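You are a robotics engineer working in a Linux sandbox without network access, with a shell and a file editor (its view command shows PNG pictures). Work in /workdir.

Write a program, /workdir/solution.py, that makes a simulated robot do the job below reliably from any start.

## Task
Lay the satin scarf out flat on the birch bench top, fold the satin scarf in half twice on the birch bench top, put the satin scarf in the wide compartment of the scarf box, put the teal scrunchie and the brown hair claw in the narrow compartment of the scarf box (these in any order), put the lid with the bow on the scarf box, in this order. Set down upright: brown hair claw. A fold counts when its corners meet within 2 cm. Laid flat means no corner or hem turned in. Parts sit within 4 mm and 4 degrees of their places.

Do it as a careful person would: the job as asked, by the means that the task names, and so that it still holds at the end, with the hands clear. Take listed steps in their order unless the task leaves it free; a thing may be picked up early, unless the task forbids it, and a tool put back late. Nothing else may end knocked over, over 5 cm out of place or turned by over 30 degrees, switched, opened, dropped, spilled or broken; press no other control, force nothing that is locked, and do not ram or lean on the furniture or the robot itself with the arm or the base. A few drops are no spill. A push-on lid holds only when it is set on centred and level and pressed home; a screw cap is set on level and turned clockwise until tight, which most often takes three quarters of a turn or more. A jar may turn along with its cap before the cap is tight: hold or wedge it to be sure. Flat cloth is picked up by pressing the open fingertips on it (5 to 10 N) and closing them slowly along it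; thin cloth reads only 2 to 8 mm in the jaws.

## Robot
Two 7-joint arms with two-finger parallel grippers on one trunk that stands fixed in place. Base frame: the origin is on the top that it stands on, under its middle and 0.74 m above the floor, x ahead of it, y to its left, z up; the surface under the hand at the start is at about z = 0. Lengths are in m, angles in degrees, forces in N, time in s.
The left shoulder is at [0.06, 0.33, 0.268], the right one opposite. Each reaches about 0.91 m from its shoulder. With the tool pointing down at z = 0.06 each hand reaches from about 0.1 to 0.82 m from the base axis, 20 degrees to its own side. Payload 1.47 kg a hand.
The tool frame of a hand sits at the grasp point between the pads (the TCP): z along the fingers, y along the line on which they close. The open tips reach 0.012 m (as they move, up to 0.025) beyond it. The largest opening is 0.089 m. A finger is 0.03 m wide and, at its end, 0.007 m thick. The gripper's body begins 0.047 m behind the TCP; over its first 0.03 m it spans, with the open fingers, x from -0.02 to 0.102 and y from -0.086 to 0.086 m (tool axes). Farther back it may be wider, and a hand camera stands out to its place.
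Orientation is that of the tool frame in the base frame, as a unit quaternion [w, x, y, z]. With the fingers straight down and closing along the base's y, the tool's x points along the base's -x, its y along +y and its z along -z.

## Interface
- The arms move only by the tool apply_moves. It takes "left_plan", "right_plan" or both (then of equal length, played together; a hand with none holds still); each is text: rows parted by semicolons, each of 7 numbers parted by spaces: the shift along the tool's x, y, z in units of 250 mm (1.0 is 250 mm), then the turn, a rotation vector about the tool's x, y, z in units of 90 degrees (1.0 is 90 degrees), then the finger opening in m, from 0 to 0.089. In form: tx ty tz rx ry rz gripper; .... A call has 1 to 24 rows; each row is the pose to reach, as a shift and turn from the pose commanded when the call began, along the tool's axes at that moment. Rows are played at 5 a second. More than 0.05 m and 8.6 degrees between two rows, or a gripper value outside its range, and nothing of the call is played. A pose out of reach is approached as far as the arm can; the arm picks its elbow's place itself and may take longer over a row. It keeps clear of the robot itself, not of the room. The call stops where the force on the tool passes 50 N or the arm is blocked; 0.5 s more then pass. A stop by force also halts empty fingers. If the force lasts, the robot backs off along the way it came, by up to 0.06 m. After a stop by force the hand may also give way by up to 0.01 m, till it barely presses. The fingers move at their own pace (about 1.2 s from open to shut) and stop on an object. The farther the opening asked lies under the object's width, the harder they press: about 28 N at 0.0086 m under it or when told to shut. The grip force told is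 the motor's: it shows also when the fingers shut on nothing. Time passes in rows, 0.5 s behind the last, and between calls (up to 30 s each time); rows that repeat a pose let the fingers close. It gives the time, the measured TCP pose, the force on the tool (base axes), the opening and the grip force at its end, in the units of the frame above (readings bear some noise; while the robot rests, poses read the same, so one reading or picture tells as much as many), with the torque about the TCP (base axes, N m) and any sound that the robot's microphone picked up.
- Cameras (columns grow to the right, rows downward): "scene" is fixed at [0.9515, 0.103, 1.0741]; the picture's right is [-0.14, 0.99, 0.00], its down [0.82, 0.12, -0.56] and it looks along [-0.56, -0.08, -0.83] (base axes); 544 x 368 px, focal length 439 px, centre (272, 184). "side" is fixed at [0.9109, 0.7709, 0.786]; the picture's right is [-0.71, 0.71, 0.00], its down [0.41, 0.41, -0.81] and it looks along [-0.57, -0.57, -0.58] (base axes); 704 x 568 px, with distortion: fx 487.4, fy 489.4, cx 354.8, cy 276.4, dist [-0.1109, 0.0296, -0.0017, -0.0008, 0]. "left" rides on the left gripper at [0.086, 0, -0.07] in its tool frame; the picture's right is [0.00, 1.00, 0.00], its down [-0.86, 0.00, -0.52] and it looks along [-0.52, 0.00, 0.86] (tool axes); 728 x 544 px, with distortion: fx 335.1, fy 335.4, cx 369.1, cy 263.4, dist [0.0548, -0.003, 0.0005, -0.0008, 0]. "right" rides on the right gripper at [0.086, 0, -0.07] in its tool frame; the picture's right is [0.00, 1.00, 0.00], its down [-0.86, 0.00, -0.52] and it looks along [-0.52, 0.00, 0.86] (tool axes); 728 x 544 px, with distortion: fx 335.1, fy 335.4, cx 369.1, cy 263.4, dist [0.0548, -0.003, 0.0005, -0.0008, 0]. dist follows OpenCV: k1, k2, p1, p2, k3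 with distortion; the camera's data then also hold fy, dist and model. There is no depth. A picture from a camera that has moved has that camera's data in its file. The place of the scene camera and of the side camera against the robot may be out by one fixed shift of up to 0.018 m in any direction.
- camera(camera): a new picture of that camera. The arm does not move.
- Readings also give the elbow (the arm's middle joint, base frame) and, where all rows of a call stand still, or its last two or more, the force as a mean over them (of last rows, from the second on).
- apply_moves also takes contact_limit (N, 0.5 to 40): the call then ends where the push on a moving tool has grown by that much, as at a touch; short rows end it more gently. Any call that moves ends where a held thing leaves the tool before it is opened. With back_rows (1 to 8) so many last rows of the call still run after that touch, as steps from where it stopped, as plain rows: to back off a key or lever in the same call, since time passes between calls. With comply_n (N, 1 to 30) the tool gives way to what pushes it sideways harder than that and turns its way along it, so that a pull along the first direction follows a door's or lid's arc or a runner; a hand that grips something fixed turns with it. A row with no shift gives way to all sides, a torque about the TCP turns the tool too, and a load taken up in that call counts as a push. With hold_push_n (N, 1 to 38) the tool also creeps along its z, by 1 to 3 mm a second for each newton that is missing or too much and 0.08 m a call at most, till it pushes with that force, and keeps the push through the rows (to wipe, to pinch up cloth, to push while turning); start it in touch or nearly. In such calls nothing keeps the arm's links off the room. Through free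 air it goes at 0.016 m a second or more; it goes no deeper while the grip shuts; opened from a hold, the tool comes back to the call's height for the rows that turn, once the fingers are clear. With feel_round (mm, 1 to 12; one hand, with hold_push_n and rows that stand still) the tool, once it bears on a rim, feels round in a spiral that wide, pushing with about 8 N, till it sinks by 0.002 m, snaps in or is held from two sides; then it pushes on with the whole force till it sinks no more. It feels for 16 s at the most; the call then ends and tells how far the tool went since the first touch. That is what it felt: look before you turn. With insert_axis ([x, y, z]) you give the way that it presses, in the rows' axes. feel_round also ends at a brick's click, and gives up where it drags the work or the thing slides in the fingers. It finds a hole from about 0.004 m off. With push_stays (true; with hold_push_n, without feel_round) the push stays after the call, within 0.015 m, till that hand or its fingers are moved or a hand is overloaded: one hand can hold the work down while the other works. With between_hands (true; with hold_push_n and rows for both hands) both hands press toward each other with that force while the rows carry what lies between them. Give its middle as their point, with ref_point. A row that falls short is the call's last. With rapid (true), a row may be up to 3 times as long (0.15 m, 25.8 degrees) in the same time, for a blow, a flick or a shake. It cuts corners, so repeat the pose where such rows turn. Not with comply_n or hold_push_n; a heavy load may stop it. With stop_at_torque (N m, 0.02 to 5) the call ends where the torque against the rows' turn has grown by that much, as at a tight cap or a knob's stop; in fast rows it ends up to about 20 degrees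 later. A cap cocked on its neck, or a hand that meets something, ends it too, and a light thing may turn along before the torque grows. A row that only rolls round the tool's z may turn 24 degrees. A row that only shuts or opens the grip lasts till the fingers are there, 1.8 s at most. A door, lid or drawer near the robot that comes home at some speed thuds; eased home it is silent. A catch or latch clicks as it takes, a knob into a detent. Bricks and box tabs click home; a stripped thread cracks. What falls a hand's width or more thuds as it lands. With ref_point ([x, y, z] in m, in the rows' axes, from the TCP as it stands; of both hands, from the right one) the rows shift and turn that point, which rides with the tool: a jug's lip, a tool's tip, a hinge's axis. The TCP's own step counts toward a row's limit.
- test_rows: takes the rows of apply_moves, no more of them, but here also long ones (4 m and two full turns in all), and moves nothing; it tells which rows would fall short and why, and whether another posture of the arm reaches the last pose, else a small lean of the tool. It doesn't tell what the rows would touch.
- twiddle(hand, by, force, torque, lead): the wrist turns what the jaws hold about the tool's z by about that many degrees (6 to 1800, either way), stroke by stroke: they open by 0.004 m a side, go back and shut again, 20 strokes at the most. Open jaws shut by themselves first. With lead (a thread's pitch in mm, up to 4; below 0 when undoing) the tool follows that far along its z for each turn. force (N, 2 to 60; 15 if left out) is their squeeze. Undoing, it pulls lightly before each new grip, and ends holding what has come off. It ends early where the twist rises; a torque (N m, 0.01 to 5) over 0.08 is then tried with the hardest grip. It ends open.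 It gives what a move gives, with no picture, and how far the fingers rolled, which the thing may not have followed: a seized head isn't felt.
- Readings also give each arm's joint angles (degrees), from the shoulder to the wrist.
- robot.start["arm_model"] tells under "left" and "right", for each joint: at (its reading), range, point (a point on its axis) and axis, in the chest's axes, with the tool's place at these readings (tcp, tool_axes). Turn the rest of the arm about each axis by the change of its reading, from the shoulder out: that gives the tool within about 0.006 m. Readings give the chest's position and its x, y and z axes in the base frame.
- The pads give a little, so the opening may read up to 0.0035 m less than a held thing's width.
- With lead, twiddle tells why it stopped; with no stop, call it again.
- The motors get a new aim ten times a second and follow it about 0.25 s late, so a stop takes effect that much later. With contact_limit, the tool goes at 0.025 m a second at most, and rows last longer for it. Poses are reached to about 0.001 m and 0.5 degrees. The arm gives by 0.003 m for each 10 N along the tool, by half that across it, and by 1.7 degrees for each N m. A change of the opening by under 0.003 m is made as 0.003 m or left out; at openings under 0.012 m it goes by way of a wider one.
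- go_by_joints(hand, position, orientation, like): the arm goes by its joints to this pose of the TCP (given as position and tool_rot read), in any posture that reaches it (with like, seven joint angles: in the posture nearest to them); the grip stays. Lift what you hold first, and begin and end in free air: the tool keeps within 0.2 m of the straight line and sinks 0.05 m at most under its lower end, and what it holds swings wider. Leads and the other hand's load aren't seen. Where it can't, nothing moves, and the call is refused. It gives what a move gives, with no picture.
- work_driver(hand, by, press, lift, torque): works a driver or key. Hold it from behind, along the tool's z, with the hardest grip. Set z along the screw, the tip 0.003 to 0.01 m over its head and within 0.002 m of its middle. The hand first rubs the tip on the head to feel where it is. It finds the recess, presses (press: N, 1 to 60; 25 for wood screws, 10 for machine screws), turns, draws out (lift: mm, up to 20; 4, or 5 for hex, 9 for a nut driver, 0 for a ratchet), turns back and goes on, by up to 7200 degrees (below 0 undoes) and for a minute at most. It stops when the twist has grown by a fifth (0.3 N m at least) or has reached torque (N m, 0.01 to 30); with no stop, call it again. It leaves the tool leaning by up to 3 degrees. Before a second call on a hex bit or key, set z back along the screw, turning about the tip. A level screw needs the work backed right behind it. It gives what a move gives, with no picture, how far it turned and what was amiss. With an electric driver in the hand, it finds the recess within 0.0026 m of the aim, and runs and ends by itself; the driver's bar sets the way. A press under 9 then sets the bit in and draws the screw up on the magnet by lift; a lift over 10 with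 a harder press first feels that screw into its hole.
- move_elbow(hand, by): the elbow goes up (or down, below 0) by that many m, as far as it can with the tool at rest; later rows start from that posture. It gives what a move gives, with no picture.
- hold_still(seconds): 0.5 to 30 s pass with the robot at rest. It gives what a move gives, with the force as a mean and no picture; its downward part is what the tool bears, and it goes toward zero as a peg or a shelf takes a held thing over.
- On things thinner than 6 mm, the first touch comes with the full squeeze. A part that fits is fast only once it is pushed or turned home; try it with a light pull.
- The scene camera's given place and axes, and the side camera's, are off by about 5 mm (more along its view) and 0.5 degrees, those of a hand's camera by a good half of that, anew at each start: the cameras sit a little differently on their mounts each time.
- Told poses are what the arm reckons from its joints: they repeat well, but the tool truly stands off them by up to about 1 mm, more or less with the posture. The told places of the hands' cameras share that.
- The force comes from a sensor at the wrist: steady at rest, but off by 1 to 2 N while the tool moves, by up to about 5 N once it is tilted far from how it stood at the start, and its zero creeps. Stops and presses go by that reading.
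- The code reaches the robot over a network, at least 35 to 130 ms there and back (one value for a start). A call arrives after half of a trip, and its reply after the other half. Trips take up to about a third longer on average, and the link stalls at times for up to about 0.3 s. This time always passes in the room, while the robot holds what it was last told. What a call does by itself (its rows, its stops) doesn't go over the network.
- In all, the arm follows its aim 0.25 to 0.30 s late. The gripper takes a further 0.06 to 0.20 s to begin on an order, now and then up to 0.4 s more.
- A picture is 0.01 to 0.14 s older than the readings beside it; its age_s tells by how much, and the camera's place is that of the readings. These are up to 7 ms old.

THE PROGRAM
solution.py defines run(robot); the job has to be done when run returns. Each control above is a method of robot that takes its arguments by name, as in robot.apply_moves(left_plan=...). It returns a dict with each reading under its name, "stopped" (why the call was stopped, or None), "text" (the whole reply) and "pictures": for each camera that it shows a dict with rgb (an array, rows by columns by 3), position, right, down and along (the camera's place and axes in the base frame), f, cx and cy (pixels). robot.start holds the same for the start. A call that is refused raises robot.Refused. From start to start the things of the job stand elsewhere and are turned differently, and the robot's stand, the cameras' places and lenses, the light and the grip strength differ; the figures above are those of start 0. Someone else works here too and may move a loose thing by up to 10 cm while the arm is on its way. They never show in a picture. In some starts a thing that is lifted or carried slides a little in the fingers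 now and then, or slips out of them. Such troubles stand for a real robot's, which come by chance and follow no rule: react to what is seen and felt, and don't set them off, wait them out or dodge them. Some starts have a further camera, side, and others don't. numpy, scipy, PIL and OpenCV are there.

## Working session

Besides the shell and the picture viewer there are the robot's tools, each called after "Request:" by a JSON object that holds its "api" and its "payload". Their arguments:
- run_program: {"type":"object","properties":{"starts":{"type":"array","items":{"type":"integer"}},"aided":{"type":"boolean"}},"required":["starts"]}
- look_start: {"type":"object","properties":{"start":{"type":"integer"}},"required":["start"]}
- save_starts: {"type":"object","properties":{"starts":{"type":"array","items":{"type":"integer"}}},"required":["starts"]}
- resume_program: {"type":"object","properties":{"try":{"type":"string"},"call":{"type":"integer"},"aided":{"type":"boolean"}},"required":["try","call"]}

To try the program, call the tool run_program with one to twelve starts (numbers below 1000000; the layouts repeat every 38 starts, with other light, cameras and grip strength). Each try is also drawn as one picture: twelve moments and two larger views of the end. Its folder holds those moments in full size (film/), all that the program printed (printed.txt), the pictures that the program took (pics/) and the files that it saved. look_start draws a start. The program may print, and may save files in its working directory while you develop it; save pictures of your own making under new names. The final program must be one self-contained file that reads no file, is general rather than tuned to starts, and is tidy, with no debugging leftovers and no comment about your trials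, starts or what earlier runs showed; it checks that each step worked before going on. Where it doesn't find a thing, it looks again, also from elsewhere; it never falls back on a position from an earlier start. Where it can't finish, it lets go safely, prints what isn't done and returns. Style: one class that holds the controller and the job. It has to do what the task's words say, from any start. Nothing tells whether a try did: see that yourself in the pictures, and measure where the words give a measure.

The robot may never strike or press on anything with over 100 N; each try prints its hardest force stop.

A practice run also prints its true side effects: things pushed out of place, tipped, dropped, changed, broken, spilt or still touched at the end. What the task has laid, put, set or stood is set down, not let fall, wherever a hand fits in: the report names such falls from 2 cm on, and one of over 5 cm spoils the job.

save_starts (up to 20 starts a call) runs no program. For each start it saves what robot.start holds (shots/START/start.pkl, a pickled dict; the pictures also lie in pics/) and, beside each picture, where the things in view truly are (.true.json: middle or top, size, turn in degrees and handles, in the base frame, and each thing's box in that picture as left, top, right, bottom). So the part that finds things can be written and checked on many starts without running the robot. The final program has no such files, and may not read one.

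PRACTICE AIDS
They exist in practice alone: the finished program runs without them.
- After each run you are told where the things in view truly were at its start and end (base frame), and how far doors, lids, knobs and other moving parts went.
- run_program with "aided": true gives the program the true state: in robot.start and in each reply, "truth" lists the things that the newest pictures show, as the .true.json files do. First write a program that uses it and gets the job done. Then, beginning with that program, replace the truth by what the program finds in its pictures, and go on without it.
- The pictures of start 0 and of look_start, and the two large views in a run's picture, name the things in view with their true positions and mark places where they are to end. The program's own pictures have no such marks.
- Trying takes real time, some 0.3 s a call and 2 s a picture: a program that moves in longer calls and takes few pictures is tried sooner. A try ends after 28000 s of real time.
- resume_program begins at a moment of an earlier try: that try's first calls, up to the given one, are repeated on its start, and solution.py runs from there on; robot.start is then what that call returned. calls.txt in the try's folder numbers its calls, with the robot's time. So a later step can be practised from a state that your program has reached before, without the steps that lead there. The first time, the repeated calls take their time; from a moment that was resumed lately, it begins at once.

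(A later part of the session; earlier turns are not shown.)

```bash
cd /workdir/dev; cat src/a_head.py src/b_arm.py src/c_see.py
```

```text
"""Spread a scarf, fold it twice, box it with a scrunchie and a hair claw, and put the lid on.

A hand pose is six numbers: the place of the shut fingertips, the heading of the tool's x axis (the side of
its camera) in degrees, and the level vector, in degrees, by which the wrist leans from over the tips.
"""
import itertools
from collections import namedtuple

import cv2
import numpy as np
from scipy import ndimage
from scipy.optimize import least_squares
from scipy.spatial.transform import Rotation

HANDS = ("left", "right")
SIDE = {"left": 1, "right": -1}
OTHER = {"left": "right", "right": "left"}

# The robot
OPEN = 0.088
TIP = 0.026
TIP_HALF_WIDTH = 0.012
CAMERA = np.array([0.086, 0.0, -0.07 - TIP])
UPPER_ARM, FOREARM, FOREARM_KINK, WRIST_OFFSET, WRIST_TO_TIP = 0.2977, 0.3512, 12.75, 0.076, 0.273
HAND_BALLS = np.array([
    [0, 0, -0.025, 0.022], [0, 0.04, -0.09, 0.028], [0, -0.04, -0.09, 0.028], [0, 0.02, -0.14, 0.04],
    [0, -0.02, -0.14, 0.04], [0, 0, -0.2, 0.052], [0, 0, -0.27, 0.052], [0.086, 0, -0.105, 0.026],
    [0.055, 0, -0.14, 0.02]])
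GIVE = 0.0003
CLEAR_HEIGHT = 0.085
MAX_STRAIN = 6.0

# The things
SCARF = 0.35
BITE = 0.036
GRIP_DEPTH = 0.036
PINCH_PUSH = 7
FOLD_DEPTH = 0.04
FOLD_INSET = 0.019
FOLD_ARC = np.array([[0, 0], [0.1, 0.04], [0.3, 0.088], [0.5, 0.116], [0.72, 0.092], [0.92, 0.036], [1, 0.0065]])
SIZE = {"box": np.array([0.290, 0.216, 0.042]), "lid": np.array([0.2245, 0.2985, 0.0175])}
WALL, FLOOR, BEVEL, DIVIDER, RIBBON, SKIRT = 0.0033, 0.004, 0.001, 0.0695, 0.023, 0.014
WIDE_MIDDLE, NARROW_MIDDLE = -0.037, 0.106
JAWS_FOR = {"lid": 0.05, "claw": 0.05, "scrunchie": 0.085}
GRIP_HEIGHT = {"lid": 0.02, "claw": 0.005, "scrunchie": 0.005}

# The bench and its map
BENCH_DEPTH = 0.835
CELL = 0.005
MAP = np.moveaxis(np.mgrid[-0.2:1.0:CELL, -0.9:0.95:CELL], 0, -1)

# How hanging cloth is laid: where the grips end, the way they go, by how much the cloth is turned on the way,
# how far it hangs, how high it is carried and how high the surface lies.
Lay = namedtuple("Lay", "end ahead turn hang top floor lean", defaults=[0.0, 0.0])


class Unfinished(Exception):
    """A step of the job could not be done."""


def unit(v):
    v = np.asarray(v, float)
    return v / np.maximum(np.linalg.norm(v, axis=-1, keepdims=True), 1e-9)


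def length(v):
    return np.linalg.norm(v, axis=-1)


def dot(a, b):
    return np.sum(a * b, axis=-1)


def cross(a, b):
    return a[..., 0] * b[..., 1] - a[..., 1] * b[..., 0]


def heading(v):
    v = np.asarray(v)
    return np.degrees(np.arctan2(v[..., 1], v[..., 0]))


def way(angle):
    return np.stack([np.cos(np.radians(angle)), np.sin(np.radians(angle))], axis=-1)


def leftward(v):
    return np.stack([-v[..., 1], v[..., 0]], axis=-1)


def wrap(angle, period=360):
    return (angle + period / 2) % period - period / 2


def over(value, limit):
    return np.maximum(value - limit, 0)


def pose(xy, z, yaw, lean=(0, 0)):
    return np.array([xy[0], xy[1], z, yaw, lean[0], lean[1]], float)


def shifted(hand_pose, xy=(0, 0), z=0.0):
    return hand_pose + pose(xy, z, 0)


def oblong(middles, turn, size):
    """Places spread over oblongs of a size."""
    own = np.mgrid[-0.5:0.5:7j, -0.5:0.5:7j].reshape(2, -1).T * size
    return np.asarray(middles)[..., None, :] + own @ way([turn, turn + 90])


def outside(places, middle, turn, size):
    """How far places lie outside an oblong."""
    return (np.abs((places - middle) @ way([turn, turn + 90]).T) - np.divide(size, 2)).max(axis=-1)


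class ScarfJob:
    """The controller of both arms, and the job."""

    def __init__(self, robot):
        self.robot = robot
        self.state = robot.start
        chest = np.array(self.state["chest position"])
        self.shoulder = {h: chest + self.state["arm_model"][h]["point"][0] for h in HANDS}
        self.aim = {h: self.measured(h) for h in HANDS}
        self.opening = {h: OPEN for h in HANDS}
        self.mount = {name: np.zeros(6) for name in HANDS + ("scene",)}
        self.chance = np.random.default_rng(0)
        self.places = {}
        self.front_edge = None
        self.clearance = None
        self.work_place = self.scarf_place = np.array([0.4, 0.0])
        self.work_turn = 0.0

    # ---- The arms' geometry

    @staticmethod
    def rotation(poses):
        poses = np.asarray(poses)
        zero = np.zeros(poses.shape[:-1])
        lean = Rotation.from_rotvec(np.stack([-poses[..., 5], poses[..., 4], zero], axis=-1), degrees=True)
        return lean * Rotation.from_euler("ZX", np.stack([poses[..., 3], zero + 180], axis=-1), degrees=True)

    def bearing(self, hand, place):
        return heading(np.asarray(place)[..., :2] - self.shoulder[hand][:2])

    def measured(self, hand):
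        w, x, y, z = self.state[hand + "_tool_rot"]
        turn = Rotation.from_quat([x, y, z, w])
        along = turn.apply([0, 0, 1])
        tip = self.state[hand + "_position"] + TIP * along
        lean = -unit(along[:2]) * heading([-along[2], length(along[:2])])
        yaw = heading((Rotation.from_rotvec([lean[1], -lean[0], 0], degrees=True) * turn).apply([1, 0, 0]))
        near = self.bearing(hand, tip) + SIDE[hand] * self.state[hand + "_joint angles"][6]
        return pose(tip, tip[2], near + wrap(yaw - near), lean)

    def arm_shape(self, hand, poses):
        """Balls that enclose hand and forearm, and how awkward each pose is for the arm with its elbow up."""
        axes = self.rotation(poses).as_matrix()
        along, shoulder = axes[:, :, 2], self.shoulder[hand]
        flange = poses[:, :3] - WRIST_TO_TIP * along
        outward = unit((flange - shoulder) * [1, 1, 0])
        forearm = outward
        for _ in range(3):
            offset = forearm + 0.5 * outward
            offset = unit(offset - dot(offset, along)[:, None] * along)
            wrist = flange - WRIST_OFFSET * offset
            reach, line = length(wrist - shoulder), unit(wrist - shoulder)
            upward = unit([0, 0, 1] - line[:, 2:] * line)
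            rise = np.arccos(np.clip((reach**2 + FOREARM**2 - UPPER_ARM**2) / (2 * reach * FOREARM), -1, 1))[:, None]
            elbow = wrist - FOREARM * (line * np.cos(rise) - upward * np.sin(rise))
            rise = rise + np.radians(FOREARM_KINK)
            forearm = line * np.cos(rise) - upward * np.sin(rise)
        bend = np.degrees(np.arctan2(dot(forearm, offset), dot(forearm, along)))
        roll = np.abs(poses[:, 3] - heading(outward))
        centres = np.concatenate([poses[:, None, :3] + np.einsum("nij,kj->nki", axes, HAND_BALLS[:, :3]),
                                  np.linspace(wrist, elbow, 5, axis=1)[:, :4]], axis=1)
        radii = np.r_[HAND_BALLS[:, 3], [0.058] * 4]
        to_trunk = (length(centres[..., :2]) - radii).min(axis=1)
        to_bases = np.min([(length(centres[:, :-4, :2] - base[:2]) - radii[:-4]).min(axis=1)
                           for base in self.shoulder.values()], axis=0)
        to_wall = BENCH_DEPTH - np.maximum((self.behind_edge(centres[..., :2]) + radii).max(axis=1),
                                           self.behind_edge(elbow[:, :2]))
        strain = (20 * over(reach, 0.59) + 600 * over(reach, 0.632) + 10 * over(0.23, reach) + 300 * over(0.17, reach)
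                  + 0.05 * over(20, bend) + 0.3 * over(5, bend) + 0.02 * over(roll, 100) + 0.4 * over(roll, 155)
                  + 20 * over(dot(shoulder - elbow, outward), 0.07)
                  + 300 * over(0.075, to_trunk) + 300 * over(0.09, to_bases) + 200 * over(0.06, to_wall))
        return centres, radii, strain

    def easy_lean(self, hand, place, z):
        """The lean that brings a far place within reach, or keeps the wrist clear of the robot at a near one."""
        outward = place - self.shoulder[hand][:2]
        far = np.sqrt(0.59**2 - np.minimum(z, 0.5) ** 2) + WRIST_OFFSET
        lean = 200 * over(0.26, length(outward)) - np.minimum(200 * over(length(outward), far), 55)
        return unit(outward) * lean[..., None] + unit(place) * 200 * over(0.2, length(place))[..., None]

    def along_jaws(self, hand, towards):
        """The level direction of the line of the jaws, in the sense nearer to the given one."""
        line = leftward(way(self.aim[hand][3]))
        return line if line @ towards > 0 else -line

    def strain(self, paths):
        """How awkward paths of equal length, by hand, are at their worst, nearness of the arms included."""
        shapes = [self.arm_shape(hand, np.atleast_2d(path)) for hand, path in paths.items()]
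        total = sum(shape[2].max() for shape in shapes)
        return total + self.crowding(*shapes) if len(shapes) == 2 else total

    @staticmethod
    def crowding(one, other):
        gap = (length(one[0][:, :, None] - other[0][:, None]) - one[1][:, None] - other[1]).min()
        return 30 * over(0.03, gap) + 600 * over(0.012, gap)

    def easiest(self, choices):
        """From lists of (cost, path) by hand, the paths that go best together, and their strain.

        The jaws are the same after half a turn, so each path is also tried that way round.
        """
        short_lists = []
        for hand, options in choices.items():
            rated = []
            for cost, path in options:
                path = np.atleast_2d(path)
                roll = np.mean(path[:, 3] - self.bearing(hand, path))
                for wanted in (wrap(roll), wrap(roll + 180)):
                    turned = path + pose((0, 0), 0, wanted - roll)
                    shape = self.arm_shape(hand, turned)
                    detour = 0.001 * abs(turned[0, 3] - self.aim[hand][3])
                    rated.append((cost + detour + shape[2].max(), turned, shape))
            short_lists.append(sorted(rated, key=lambda entry: entry[0])[:12])
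        best = (np.inf, None)
        for group in itertools.product(*short_lists):
            cost = sum(entry[0] for entry in group)
            if len(group) == 2 and cost < best[0]:
                cost += self.crowding(group[0][2], group[1][2])
            if cost < best[0]:
                best = (cost, {hand: entry[1] for hand, entry in zip(choices, group)})
        return best

    # ---- Moving

    def force(self, hand):
        return np.array(self.state.get(hand + "_mean force", self.state[hand + "_wrist_force"]))

    def gap(self, hand):
        return self.state[hand + "_finger_gap"]

    def rows_text(self, hand, poses, openings):
        start = self.rotation(self.aim[hand])
        turns = self.rotation(poses)
        shifts = poses[:, :3] - turns.apply([0, 0, TIP]) - self.aim[hand][:3] + start.apply([0, 0, TIP])
        rows = np.c_[start.inv().apply(shifts) / 0.25, (start.inv() * turns).as_rotvec(degrees=True) / 90, openings]
        return "; ".join(" ".join(f"{value:.5f}" for value in row) for row in rows)

    def play(self, rows, openings=None, **options):
        """Play rows of poses, by hand. True if the hands got to the end of them."""
        count = len(next(iter(rows.values())))
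        rows = {hand: np.array(poses) for hand, poses in rows.items()}
        openings = {hand: np.broadcast_to((openings or {}).get(hand, self.opening[hand]), count) for hand in rows}
        for part in np.array_split(np.arange(count), -(-count // 24)):
            plans = {hand + "_plan": self.rows_text(hand, rows[hand][part], openings[hand][part]) for hand in rows}
            self.state = self.robot.apply_moves(**plans, **options)
            arrived = not self.state["stopped"]
            for hand in rows:
                wanted, now = rows[hand][part[-1]], self.measured(hand)
                miss = length(now[:3] - wanted[:3]) + 0.002 * length(now[3:] - wanted[3:])
                miss -= 0.0006 * length(self.force(hand))
                self.opening[hand] = openings[hand][part[-1]]
                self.aim[hand] = now if self.state["stopped"] or "hold_push_n" in options or miss > 0.003 else wanted
                arrived = arrived and (miss < 0.012 or "hold_push_n" in options)
            if not arrived:
                return False
        return True

    def move(self, paths, step=0.035, openings=None, rest=0, **options):
        """Go in straight lines through poses, by hand, in steps of a row."""
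        keys = {hand: np.vstack([self.aim[hand], path]) for hand, path in paths.items()}
        legs = np.array([np.diff(path, axis=0) for path in keys.values()])
        counts = np.maximum(length(legs[..., :3]) / step, (np.abs(legs[..., 3]) + length(legs[..., 4:])) / 8.4)
        counts = np.maximum(np.ceil(counts.max(axis=0)), 1).astype(int)
        rows = {hand: np.vstack([np.linspace(a, b, n + 1)[1:] for a, b, n in zip(path, path[1:], counts)]
                                + [path[-1]] * rest) for hand, path in keys.items()}
        return self.play(rows, openings, **options)

    def set_jaws(self, hands, opening):
        for _ in range(3):
            if self.play({hand: [self.aim[hand]] for hand in hands}, {hand: opening for hand in hands}):
                break

    def rest_pose(self, hand):
        return pose(self.shoulder[hand][:2] + 0.38 * way(25 * SIDE[hand]), 0.17, 0)

    def route(self, hand, goal):
        """Long rows to a pose: up clear of the things, then round the shoulder."""
        start = self.aim[hand]
        raised = shifted(start, z=over(CLEAR_HEIGHT, start[2]))
        count = max(length(goal[:3] - raised[:3]) / 0.075, (abs(goal[3] - start[3]) + length(goal[4:] - start[4:])) / 22)
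        rows = np.linspace(raised, goal, int(count) + 2)
        ends = rows[[0, -1], :2] - self.shoulder[hand][:2]
        rows[:, :2] = self.shoulder[hand][:2] + (np.linspace(*length(ends), len(rows))[:, None]
                                                 * way(np.linspace(*heading(ends), len(rows))))
        rows[1:-1, 0] = np.maximum(rows[1:-1, 0], np.sqrt(over(0.22**2, rows[1:-1, 1] ** 2)))
        return rows if raised[2] > start[2] + 0.01 else rows[1:]

    def travel(self, goals, opening=OPEN):
        """Bring empty hands to poses through the air; a hand without a goal gets out of the way."""
        resting = {hand: self.rest_pose(hand) for hand in HANDS}
        openings = {hand: opening for hand in goals}
        goals = {**resting, **goals}
        for _ in range(3):
            routes = {hand: self.route(hand, goals[hand]) for hand in HANDS}
            arrived = self.play_apart(routes, openings)
            if not arrived:
                self.play_apart({hand: self.route(hand, resting[hand]) for hand in HANDS}, None, anyhow=True)
            self.raise_elbows()
            if arrived:
                return
        raise Unfinished("the arms cannot get to where they are needed")

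    def raise_elbows(self):
        """An elbow drifts sideways as its hand turns; bring it back up, clear of the wall and the other arm."""
        for hand in HANDS:
            flange = self.aim[hand][:3] - self.rotation(self.aim[hand]).apply([0, 0, WRIST_TO_TIP])
            if abs(cross(way(self.bearing(hand, flange)), self.state[hand + "_elbow"] - self.shoulder[hand])) > 0.06:
                self.state = self.robot.move_elbow(hand=hand, by=0.3)

    def play_apart(self, routes, openings, anyhow=False):
        """Play both routes together or, where the arms would meet, one after the other."""
        timings = []
        for waits in ({}, {"left": len(routes["right"])}, {"right": len(routes["left"])}):
            count = max(waits.get(hand, 0) + len(routes[hand]) for hand in HANDS)
            rows = {hand: np.vstack([self.aim[hand]] * waits.get(hand, 0) + [routes[hand]]
                                    + [routes[hand][-1]] * count)[:count] for hand in HANDS}
            crowding = self.crowding(*[self.arm_shape(hand, rows[hand]) for hand in HANDS])
            timings.append((crowding + bool(waits), rows))
        crowding, rows = min(timings, key=lambda timing: timing[0])
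        return (anyhow or crowding < MAX_STRAIN + 1) and self.play(rows, openings, rapid=True)

    # ---- Seeing

    def picture(self, camera):
        return dict(self.robot.camera(camera=camera)["pictures"][camera], camera=camera,
                    gap=self.state.get(camera + "_finger_gap"))

    def lens(self, picture):
        """The camera's place and axes, corrected for how it sits on its mount, and its matrix and distortion."""
        mount = self.mount[picture["camera"]]
        axes = np.column_stack([picture["right"], picture["down"], picture["along"]])
        matrix = np.array([[picture["f"], 0, picture["cx"]], [0, picture.get("fy", picture["f"]), picture["cy"]],
                           [0, 0, 1]])
        return (picture["position"] + axes @ mount[:3], axes @ cv2.Rodrigues(mount[3:])[0], matrix,
                np.array(picture.get("dist", np.zeros(5)), float))

    def rays(self, picture, pixels):
        """The directions of pixels in the camera's axes."""
        flat = cv2.undistortPoints(np.array(pixels, float).reshape(-1, 1, 2), *self.lens(picture)[2:])[:, 0]
        return np.c_[flat, np.ones(len(flat))]

    def on_level(self, picture, pixels, z=0.0):
        place, axes = self.lens(picture)[:2]
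        rays = self.rays(picture, pixels) @ axes.T
        return place[:2] + rays[:, :2] * (z - place[2]) / np.minimum(rays[:, 2:], -0.02)

    def to_pixels(self, picture, places, z=0.0):
        place, axes, matrix, (k1, k2, p1, p2, k3) = self.lens(picture)
        seen = (np.asarray(places) - place[:2]) @ axes[:2] + np.multiply.outer(z - place[2], axes[2])
        x, y = np.moveaxis(seen[..., :2] / np.maximum(seen[..., 2:], 1e-3), -1, 0)
        square = np.minimum(x * x + y * y, 3)
        gain = 1 + square * (k1 + square * (k2 + square * k3)) + np.clip(2 * p1 * y + 2 * p2 * x, -0.1, 0.1)
        return np.stack([x * gain + p2 * square, y * gain + p1 * square], axis=-1) * matrix.diagonal()[:2] + matrix[:2, 2]

    @staticmethod
    def in_clear_view(picture, pixels):
        """Which pixels lie inside the picture and, for a hand's camera, off its fingers."""
        rows, columns = picture["rgb"].shape[:2]
        x, y, gap = pixels[..., 0], pixels[..., 1], picture["gap"]
        inside = (x > 1) & (x < columns - 2) & (y > 1) & (y < rows - 2)
        if gap is None:
            return inside
        aside, below = np.abs(x - picture["cx"]) / picture["f"], (y - picture["cy"]) / picture["f"]
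        fingers = (below > 0.08 + 0.68 * gap) & (aside > 3.4 * gap) & (aside < 4.8 * gap + 1.1 * below)
        return inside & (below < 0.72) & ~fingers

    def sampled(self, picture, image, places, z=0.0):
        """An image's values at a table of places, and which of these are in view."""
        pixels = self.to_pixels(picture, places, z).astype(np.float32)
        seen = self.in_clear_view(picture, pixels)
        return cv2.remap(image.astype(np.float32), pixels, None, cv2.INTER_LINEAR) * seen, seen

    @staticmethod
    def channels(picture, blur=0.7):
        return cv2.GaussianBlur(picture["rgb"].astype(np.float32), (0, 0), blur).transpose(2, 0, 1)

    def teal(self, picture):
        red, green, blue = self.channels(picture)
        return (np.minimum(green, blue) - red > 0.2 * (green + 15)) & (blue < 1.5 * green)

    def maroon(self, picture):
        red, green, blue = self.channels(picture) + 8
        return (red > 1.2 * green) & (blue > 1.05 * green)

    def brown(self, picture):
        red, green, blue = self.channels(picture) + 8
        mask = ndimage.binary_opening((red > 1.24 * green) & (blue < 0.8 * green) & (red > 2 * blue))
        glint = 2 * int(0.005 * picture["f"] / picture["position"][2]) + 3
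        return cv2.morphologyEx(np.uint8(mask), cv2.MORPH_CLOSE, cv2.getStructuringElement(cv2.MORPH_ELLIPSE, (glint, glint)))

    def wood(self, picture):
        red, green, blue = self.channels(picture, 1.2) + 8
        return (red > 0.95 * green) & (red < 1.45 * green) & (blue < 0.905 * green) & (red > 1.12 * blue) & (green > 45)

    @staticmethod
    def blobs(mask):
        found = cv2.findContours(mask.astype(np.uint8), cv2.RETR_EXTERNAL, cv2.CHAIN_APPROX_NONE)[0]
        return [contour[:, 0] for contour in found if len(contour) > 8]

    @staticmethod
    def area(outline):
        return cv2.contourArea(outline.astype(np.float32))

    def view_pose(self, hand, place, height, yaws=range(-180, 180, 15), lean=20):
        """The easiest pose, and its strain, that shows a place from above in the part of the picture free of fingers."""
        yaws = np.array(yaws, float)
        poses = np.c_[np.zeros((len(yaws), 3)), yaws, -lean * way(yaws)]
        poses[:, :3] = np.r_[place, height] - self.rotation(poses).apply(CAMERA)
        poses[:, 3] = self.bearing(hand, poses) + wrap(yaws - self.bearing(hand, poses))
        strain = self.arm_shape(hand, poses)[2] + 0.002 * np.abs(poses[:, 3] - self.aim[hand][3])
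        return strain.min(), poses[strain.argmin()]

    def look_down(self, place, height, hands=HANDS):
        views = {hand: self.view_pose(hand, place, height) for hand in hands}
        hand = min(views, key=lambda name: views[name][0])
        self.travel({hand: views[hand][1]})
        return self.picture(hand)
```

```bash
cd /workdir/dev; cat src/d_things.py src/e_scarf.py
```

```text
    # ---- The box and its lid. A thing's pose is like a hand's, with the middle of its foot for a place.

    def placed(self, thing, points):
        """Points given in a thing's own axes, as level places and heights."""
        points = thing[:3] + np.multiply(points, [1, -1, -1]) @ self.rotation(thing).as_matrix().T
        return points[..., :2], points[..., 2]

    def rough_pose(self, name, picture, foot):
        """Where the pattern of maroon that the box or the lid makes fits a picture best."""
        maroon, seen = self.sampled(picture, self.maroon(picture), MAP, foot + 0.02)
        evidence = 2 * (cv2.dilate(maroon, np.ones((3, 3))) if name == "box" else maroon) - seen
        around = np.moveaxis(np.mgrid[-42:43, -42:43], 0, -1) * CELL
        best = (-np.inf,)
        for yaw in range(0, 180, 3):
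            beyond = outside(around, 0, yaw, SIZE[name][:2])
            if name == "box":
                parts = [(2, np.abs(beyond + 0.002) < 0.004), (-1.5, beyond < -0.035)]
            else:
                ribbons = (np.abs(around @ way([yaw, yaw + 90]).T).min(axis=-1) < RIBBON / 2) & (beyond < 0)
                parts = [(2, (beyond < 0) & ~ribbons), (-1, ribbons)]
            parts.append((-0.5, np.abs(beyond - 0.017) < 0.008))
            fit = cv2.filter2D(evidence, -1, sum(weight * part / part.sum() for weight, part in parts))
            if fit.max() > best[0]:
                best = (fit.max(), pose(MAP.reshape(-1, 2)[fit.argmax()], foot, yaw))
        return best[1]

    def maroon_edges(self, name, thing, picture):
        """Points where the thing's maroon ends as the camera sees it, and the ways out of it, in its own axes."""
        size, top, lines = SIZE[name][:2], SIZE[name][2] - BEVEL, []
        eye = self.rotation(thing).inv().apply(picture["position"] - thing[:3])[:2] * [1, -1]
        for out in way(np.arange(0, 360, 90)):
            half = np.abs(out) @ size / 2
            steps = np.linspace(-0.44, 0.44, 36) * (np.abs(leftward(out)) @ size)
            within = eye @ out < half
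            outer = (half, top if within else 3 * BEVEL, out, steps)
            if name == "box":
                inner = (half - WALL, FLOOR if within else top, -out, steps)
            else:
                inner = (RIBBON / 2, top, -out, steps[np.abs(steps) > 0.05])
            for offset, z, outward, along in (inner, outer):
                lines += [np.r_[offset * out + step * leftward(out), z, outward, 0] for step in along]
        return np.hsplit(np.array(lines), 2)

    def edge_marks(self, name, thing, picture, reach):
        """Find those edges within reach of where they should be: their points, pixels and normals in the picture."""
        def pixels_of(own):
            return self.to_pixels(picture, *self.placed(thing, own))

        points, outward = self.maroon_edges(name, thing, picture)
        red, green, blue = self.channels(picture, 0.9)
        steps = np.linspace(-reach, reach, 41)
        shade, seen = self.sampled(picture, 2 * green - red - blue,
                                   *self.placed(thing, points[:, None] + steps[:, None] * outward[:, None]))
        slope = ndimage.gaussian_filter1d(shade, 1.5, axis=1, order=1) * ndimage.minimum_filter1d(seen, 9, axis=1)
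        weight = over(slope, 0.6 * slope.max(axis=1, keepdims=True)) + 1e-9
        found = points + (weight @ steps / weight.sum(axis=1))[:, None] * outward
        pixels = pixels_of(found)
        normals = leftward(unit(pixels_of(found + 0.002 * np.cross([0, 0, 1], outward)) - pixels))
        beside = (pixels[:, None] + np.c_[[-4, -2, -1, 4]] * normals[:, None]).astype(np.float32)
        maroon = cv2.remap(self.maroon(picture).astype(np.float32), beside, None, cv2.INTER_LINEAR) > 0.5
        good = seen[:, 15:26].all(axis=1) & maroon[:, :3].any(axis=1) & ~maroon[:, 3]
        return points[good], pixels[good], normals[good]

    def misfit(self, thing, picture, marks):
        points, pixels, normals = marks
        return dot(self.to_pixels(picture, *self.placed(thing, points)) - pixels, normals)

    def exact_pose(self, name, picture, thing):
        """Fit the box or the lid to its edges, from a pose near the true one. None if they do not fit."""
        freedom = np.array([0.02, 0.02, 0.01, 10, 3, 3] if name == "lid" else [0.02, 0.02, 0.001, 10, 0, 0])
        for reach in (0.016, 0.009, 0.005, 0.005):
            marks = self.edge_marks(name, thing, picture, reach)
            fit = least_squares(lambda change: np.r_[self.misfit(thing + freedom * change, picture, marks), change],
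                                np.zeros(6), loss="soft_l1", f_scale=0.4)
            thing = thing + freedom * fit.x
        fitting = np.abs(fit.fun[:-6]) < max(1.2, 0.0008 * picture["f"] / length(picture["position"] - thing[:3]))
        points, _, normals = (part[fitting] for part in marks)
        inner = outside(points[:, :2], 0, 0, SIZE[name][:2]) < -0.002
        enough = fitting.sum() > max(65, 0.65 * len(fitting)) and inner.sum() > 25
        return thing if enough and np.linalg.eigvalsh(normals.T @ normals)[0] > 15 else None

    def calibrate(self, hand, name, pictures):
        """Work out how a hand's camera sits on its mount, from its views of one thing from several sides."""
        def misfits(change):
            self.mount[hand] = change[:6] * [0.003, 0.003, 0.005, 0.005, 0.005, 0.005]
            self.places[name] = first + pose(0.02 * change[6:8], -first[2], 5 * change[8])
            return np.concatenate([change] + [self.misfit(self.places[name], *view) for view in zip(pictures, marks)])

        first, change = self.places[name], np.zeros(9)
        for reach in (0.014, 0.007, 0.005):
            marks = [self.edge_marks(name, self.places[name], picture, reach) for picture in pictures]
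            change = least_squares(misfits, change, loss="soft_l1", f_scale=0.6).x
            misfits(change)

    def face_narrow_end(self, pictures):
        """Turn the box's pose toward the end where the pale divider hides a strip of the walls."""
        def maroon_at(end):
            points = np.array([[[end * DIVIDER, side * (SIZE["box"][1] / 2 - WALL - 0.002), z]
                                for z in np.linspace(0.018, 0.03, 5)] for side in (-1, 1)])
            return sum(self.sampled(picture, self.maroon(picture), *self.placed(self.places["box"], points))[0].sum()
                       for picture in pictures)

        self.places["box"][3] += 180 * (maroon_at(1) > maroon_at(-1))

    def in_box(self, along, across=0.0):
        return self.placed(self.places["box"], [along, across, 0])[0]

    # ---- Finding things

    def small_thing(self, name, picture):
        """The pose of the patch that has the colour and the size of the claw or the scrunchie, or None."""
        mask, size = (self.brown(picture), (0.029, 0.045)) if name == "claw" else (self.teal(picture), (0.053, 0.056))
        best = (0.55, None)
        for blob in self.blobs(mask):
            outline = self.on_level(picture, blob, 0.018).astype(np.float32)
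            middle, sides, turn = cv2.minAreaRect(outline)
            doubt = np.abs(np.sort(sides) / size - 1).max() + 2 * over(0.4, self.area(outline) / np.prod(size))
            if doubt < best[0] and self.behind_edge(middle) > 0 and self.in_clear_view(picture, blob).all():
                best = (doubt, pose(middle, FLOOR, turn + 90 * (sides[1] > sides[0])))
        return best[1]

    def spot(self, name, picture):
        """A thing's pose in a picture, or None; it is noted as the thing's place."""
        last = self.places.get(name)
        if name in SIZE:
            found = None if last is None else self.exact_pose(name, picture, last)
            for foot in (0, 0.02, 0.04) if name == "lid" else (0,):
                if found is None:
                    found = self.exact_pose(name, picture, self.rough_pose(name, picture, foot))
        else:
            found = self.small_thing(name, picture)
        if found is not None:
            if last is not None:
                found[3] = last[3] + wrap(found[3] - last[3], 180)
            self.places[name] = found
        return found

    def look_round(self):
        """Pictures of the whole bench, each time from somewhat other places."""
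        for hand, place in (("left", (0.44, 0.5)), ("left", (0.44, 0.2)), ("right", (0.38, -0.05)), ("right", (0.42, -0.42))):
            yield self.look_down(place + self.chance.uniform(-0.03, 0.03, 2), 0.52, [hand])

    def locate(self, name):
        """Look at a thing from right above it; where it is gone, look for it all over the bench."""
        for _ in range(5):
            last = self.places.pop(name, None) if name not in SIZE else self.places.get(name)
            found = None
            if last is not None:
                found = self.spot(name, self.look_down(last[:2], 0.33 if name in SIZE else 0.22))
            if found is None:
                any(self.spot(name, picture) is not None for picture in self.look_round())
            elif length(found[:2] - last[:2]) < 0.03:
                return found
        raise Unfinished(f"the {name} is nowhere to be seen")

    # ---- The bench

    def behind_edge(self, places):
        """How far places lie behind the bench's front edge."""
        outward, offset = self.front_edge
        return offset - np.asarray(places) @ outward

    def wood_map(self, pictures):
        """The cells of the map that look like the bench top in any picture, and those that any picture shows."""
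        woods, seens = zip(*[self.sampled(picture, self.wood(picture), MAP) for picture in pictures])
        return ndimage.binary_opening(np.max(woods, axis=0) > 0.5), np.any(seens, axis=0)

    def find_front_edge(self, pictures):
        """The line ahead of the robot along which most wood ends."""
        wood, seen = self.wood_map(pictures)
        fall = -np.stack(np.gradient(ndimage.gaussian_filter(1.0 * wood, 1)), axis=-1)
        border = (length(fall) > 0.1) & ndimage.binary_erosion(seen, iterations=4)
        best = (-np.inf,)
        for outward in way(np.arange(-70, 70.1, 0.5)):
            votes, offsets = np.histogram(MAP[border] @ outward, np.arange(0.3, 0.9, CELL), weights=fall[border] @ outward)
            votes = ndimage.gaussian_filter1d(votes, 1)
            if votes.max() > best[0]:
                best = (votes.max(), outward, offsets[votes.argmax()] + CELL / 2)
        self.front_edge = best[1:]

    def map_bench(self, pictures):
        """Map how far each cell is from the bench's edges and from the things that are to stay where they are."""
        self.find_front_edge(pictures)
        free = self.wood_map(pictures)[0].astype(np.uint8)
        for name, size in SIZE.items():
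            free[outside(MAP, self.places[name][:2], self.places[name][3], size[:2]) < 0.005] = 1
        for outline, _ in map(self.scarf_in, pictures):
            if outline is not None:
                cv2.fillPoly(free, [np.int32((outline - MAP[0, 0])[:, ::-1] / CELL)], 1)
        taken = ndimage.binary_opening(free == 0, iterations=3, border_value=1) | (self.behind_edge(MAP) < 0)
        for name in set(self.places) - set(SIZE):
            taken |= length(MAP - self.places[name][:2]) < 0.045
        self.clearance = CELL * (ndimage.distance_transform_edt(~taken) - ndimage.distance_transform_edt(taken))

    def room(self, places, names=("box", "lid")):
        """How far places are from all that is mapped and from the named things."""
        cells = np.moveaxis((places - MAP[0, 0]) / CELL, -1, 0)
        return np.min([ndimage.map_coordinates(self.clearance, cells, order=1, cval=-1)]
                      + [outside(places, self.places[name][:2], self.places[name][3], SIZE[name][:2]) for name in names],
                      axis=0)

    def survey(self):
        self.find_front_edge([self.picture("scene")])
        pictures = list(self.look_round())
        for name, picture in itertools.product(("box", "lid", "claw", "scrunchie"), pictures[1::2] + pictures[::2]):
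            if name not in self.places:
                self.spot(name, picture)
        for hand in HANDS:
            for name in set(SIZE) - set(self.places):
                self.locate(name)
            name = min(SIZE, key=lambda thing: length(self.places[thing][:2] - self.shoulder[hand][:2] - (0.4, 0)))
            views = [(self.spot(name, picture), picture) for picture in pictures if picture["camera"] == hand]
            for side in (-1, 1):
                place = self.places[name][:2]
                yaws = self.bearing(hand, place) + side * np.arange(45, 91, 15)
                self.travel({hand: self.view_pose(hand, place, 0.29, yaws)[1]})
                pictures.append(self.picture(hand))
                views.append((self.spot(name, pictures[-1]), pictures[-1]))
            self.calibrate(hand, name, [picture for found, picture in views
                                        if found is not None and length((found - self.places[name])[:2]) < 0.022])
        self.face_narrow_end(pictures)
        self.map_bench(pictures)

    # ---- The scarf as it lies

    def scarf_in(self, picture, z=0.001):
        """The outline of the largest teal patch, anticlockwise in steps of 2 mm, and whether all of it is in view."""
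        mask = np.uint8(self.teal(picture))
        if "scrunchie" in self.places:
            ring = self.places["scrunchie"][:2] + 0.034 * way(np.arange(0, 360, 20))
            pixels = np.vstack([self.to_pixels(picture, ring, z) for z in (0.005, 0.022)])
            cv2.fillConvexPoly(mask, cv2.convexHull(np.int32(np.clip(pixels, -999, 9999))), 0)
        patches = [(self.on_level(picture, blob, z), blob) for blob in self.blobs(mask)]
        patches = [patch for patch in patches if self.behind_edge(patch[0].mean(axis=0)) > 0]
        outline, blob = max(patches, key=lambda patch: self.area(patch[0]), default=(None, None))
        if outline is None or self.area(outline) < 0.008:
            return None, False
        if cv2.contourArea(outline.astype(np.float32), oriented=True) < 0:
            outline = outline[::-1]
        outline = ndimage.gaussian_filter1d(outline, 1.0, axis=0, mode="wrap")
        outline = np.vstack([outline, outline[0]])
        run = np.r_[0, np.cumsum(length(np.diff(outline, axis=0)))]
        outline = np.column_stack([np.interp(np.arange(0, run[-1], 0.002), run, axis) for axis in outline.T])
        return outline, self.in_clear_view(picture, blob).all()

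    def look_at_scarf(self):
        for _ in range(4):
            picture = self.look_down(self.scarf_place, 0.59)
            outline, whole = self.scarf_in(picture)
            if outline is None:
                self.travel({})
                picture = self.picture("scene")
                outline = self.scarf_in(picture)[0]
            if outline is not None:
                self.scarf_place = np.array(cv2.minEnclosingCircle(outline.astype(np.float32))[0])
            if whole:
                break
        if outline is None:
            raise Unfinished("the scarf is nowhere to be seen")
        self.spot("box", picture)
        return outline, picture

    def tips_of(self, outline, picture):
        """The outline's points as (doubt, index, place, way inward); a bare corner of one layer has little doubt."""
        def angles(span):
            ahead, behind = np.roll(outline, -span, axis=0) - outline, np.roll(outline, span, axis=0) - outline
            return np.degrees(np.arctan2(cross(ahead, behind), dot(ahead, behind))) % 360

        close, middle, wide = angles(4), angles(9), angles(20)
        shade = np.log(self.channels(picture, 0.8)[1] + 10)
        creases = np.hypot(*np.gradient(shade))
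        tips = []
        for index in np.flatnonzero((close == ndimage.minimum_filter1d(close, 11, mode="wrap")) & (middle < 150)):
            around = np.roll(outline, -index, axis=0) - outline[index]
            ahead, behind = unit(around[15]), unit(around[-15])
            inward = way(heading(ahead) + (heading(behind) - heading(ahead)) % 360 / 2)
            crooked = np.abs(cross(ahead, around[:22])).max() + np.abs(cross(behind, around[-21:])).max()
            fan = outline[index] + np.arange(0.012, 0.05, 0.002)[:, None, None] * way(
                heading(inward) + np.linspace(-0.3, 0.3, 15) * min(wide[index], 120))
            x, y = self.to_pixels(picture, fan.reshape(-1, 2)).T
            creased = np.percentile(ndimage.map_coordinates(creases, [y, x], order=1), 97)
            doubt = (over(abs(middle[index] - 92), 6) / 20 + over(abs(wide[index] - 88), 8) / 25
                     + over(close[index], 108) / 15 + over(crooked, 0.005) / 0.01 + over(creased, 0.04) / 0.06)
            tips.append((doubt, index, outline[index] - 0.002 * inward, inward))
        return sorted(tips, key=lambda tip: tip[0])

    @staticmethod
    def corners_of(outline):
        """The four corners of a roughly oblong outline, anticlockwise."""
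        turn = cv2.minAreaRect(outline.astype(np.float32))[2]
        return np.array([outline[np.argmax(outline @ out)] + 0.002 * out for out in way(turn + np.arange(45, 360, 90))])

    def lies_flat(self, outline):
        corners = self.corners_of(outline)
        sides = length(corners - np.roll(corners, 1, axis=0))
        diagonals = length(corners[:2] - corners[2:])
        return (self.area(outline) > 0.962 * SCARF**2 and sides.min() > SCARF - 0.019
                and diagonals.min() > SCARF * 2**0.5 - 0.026)
```

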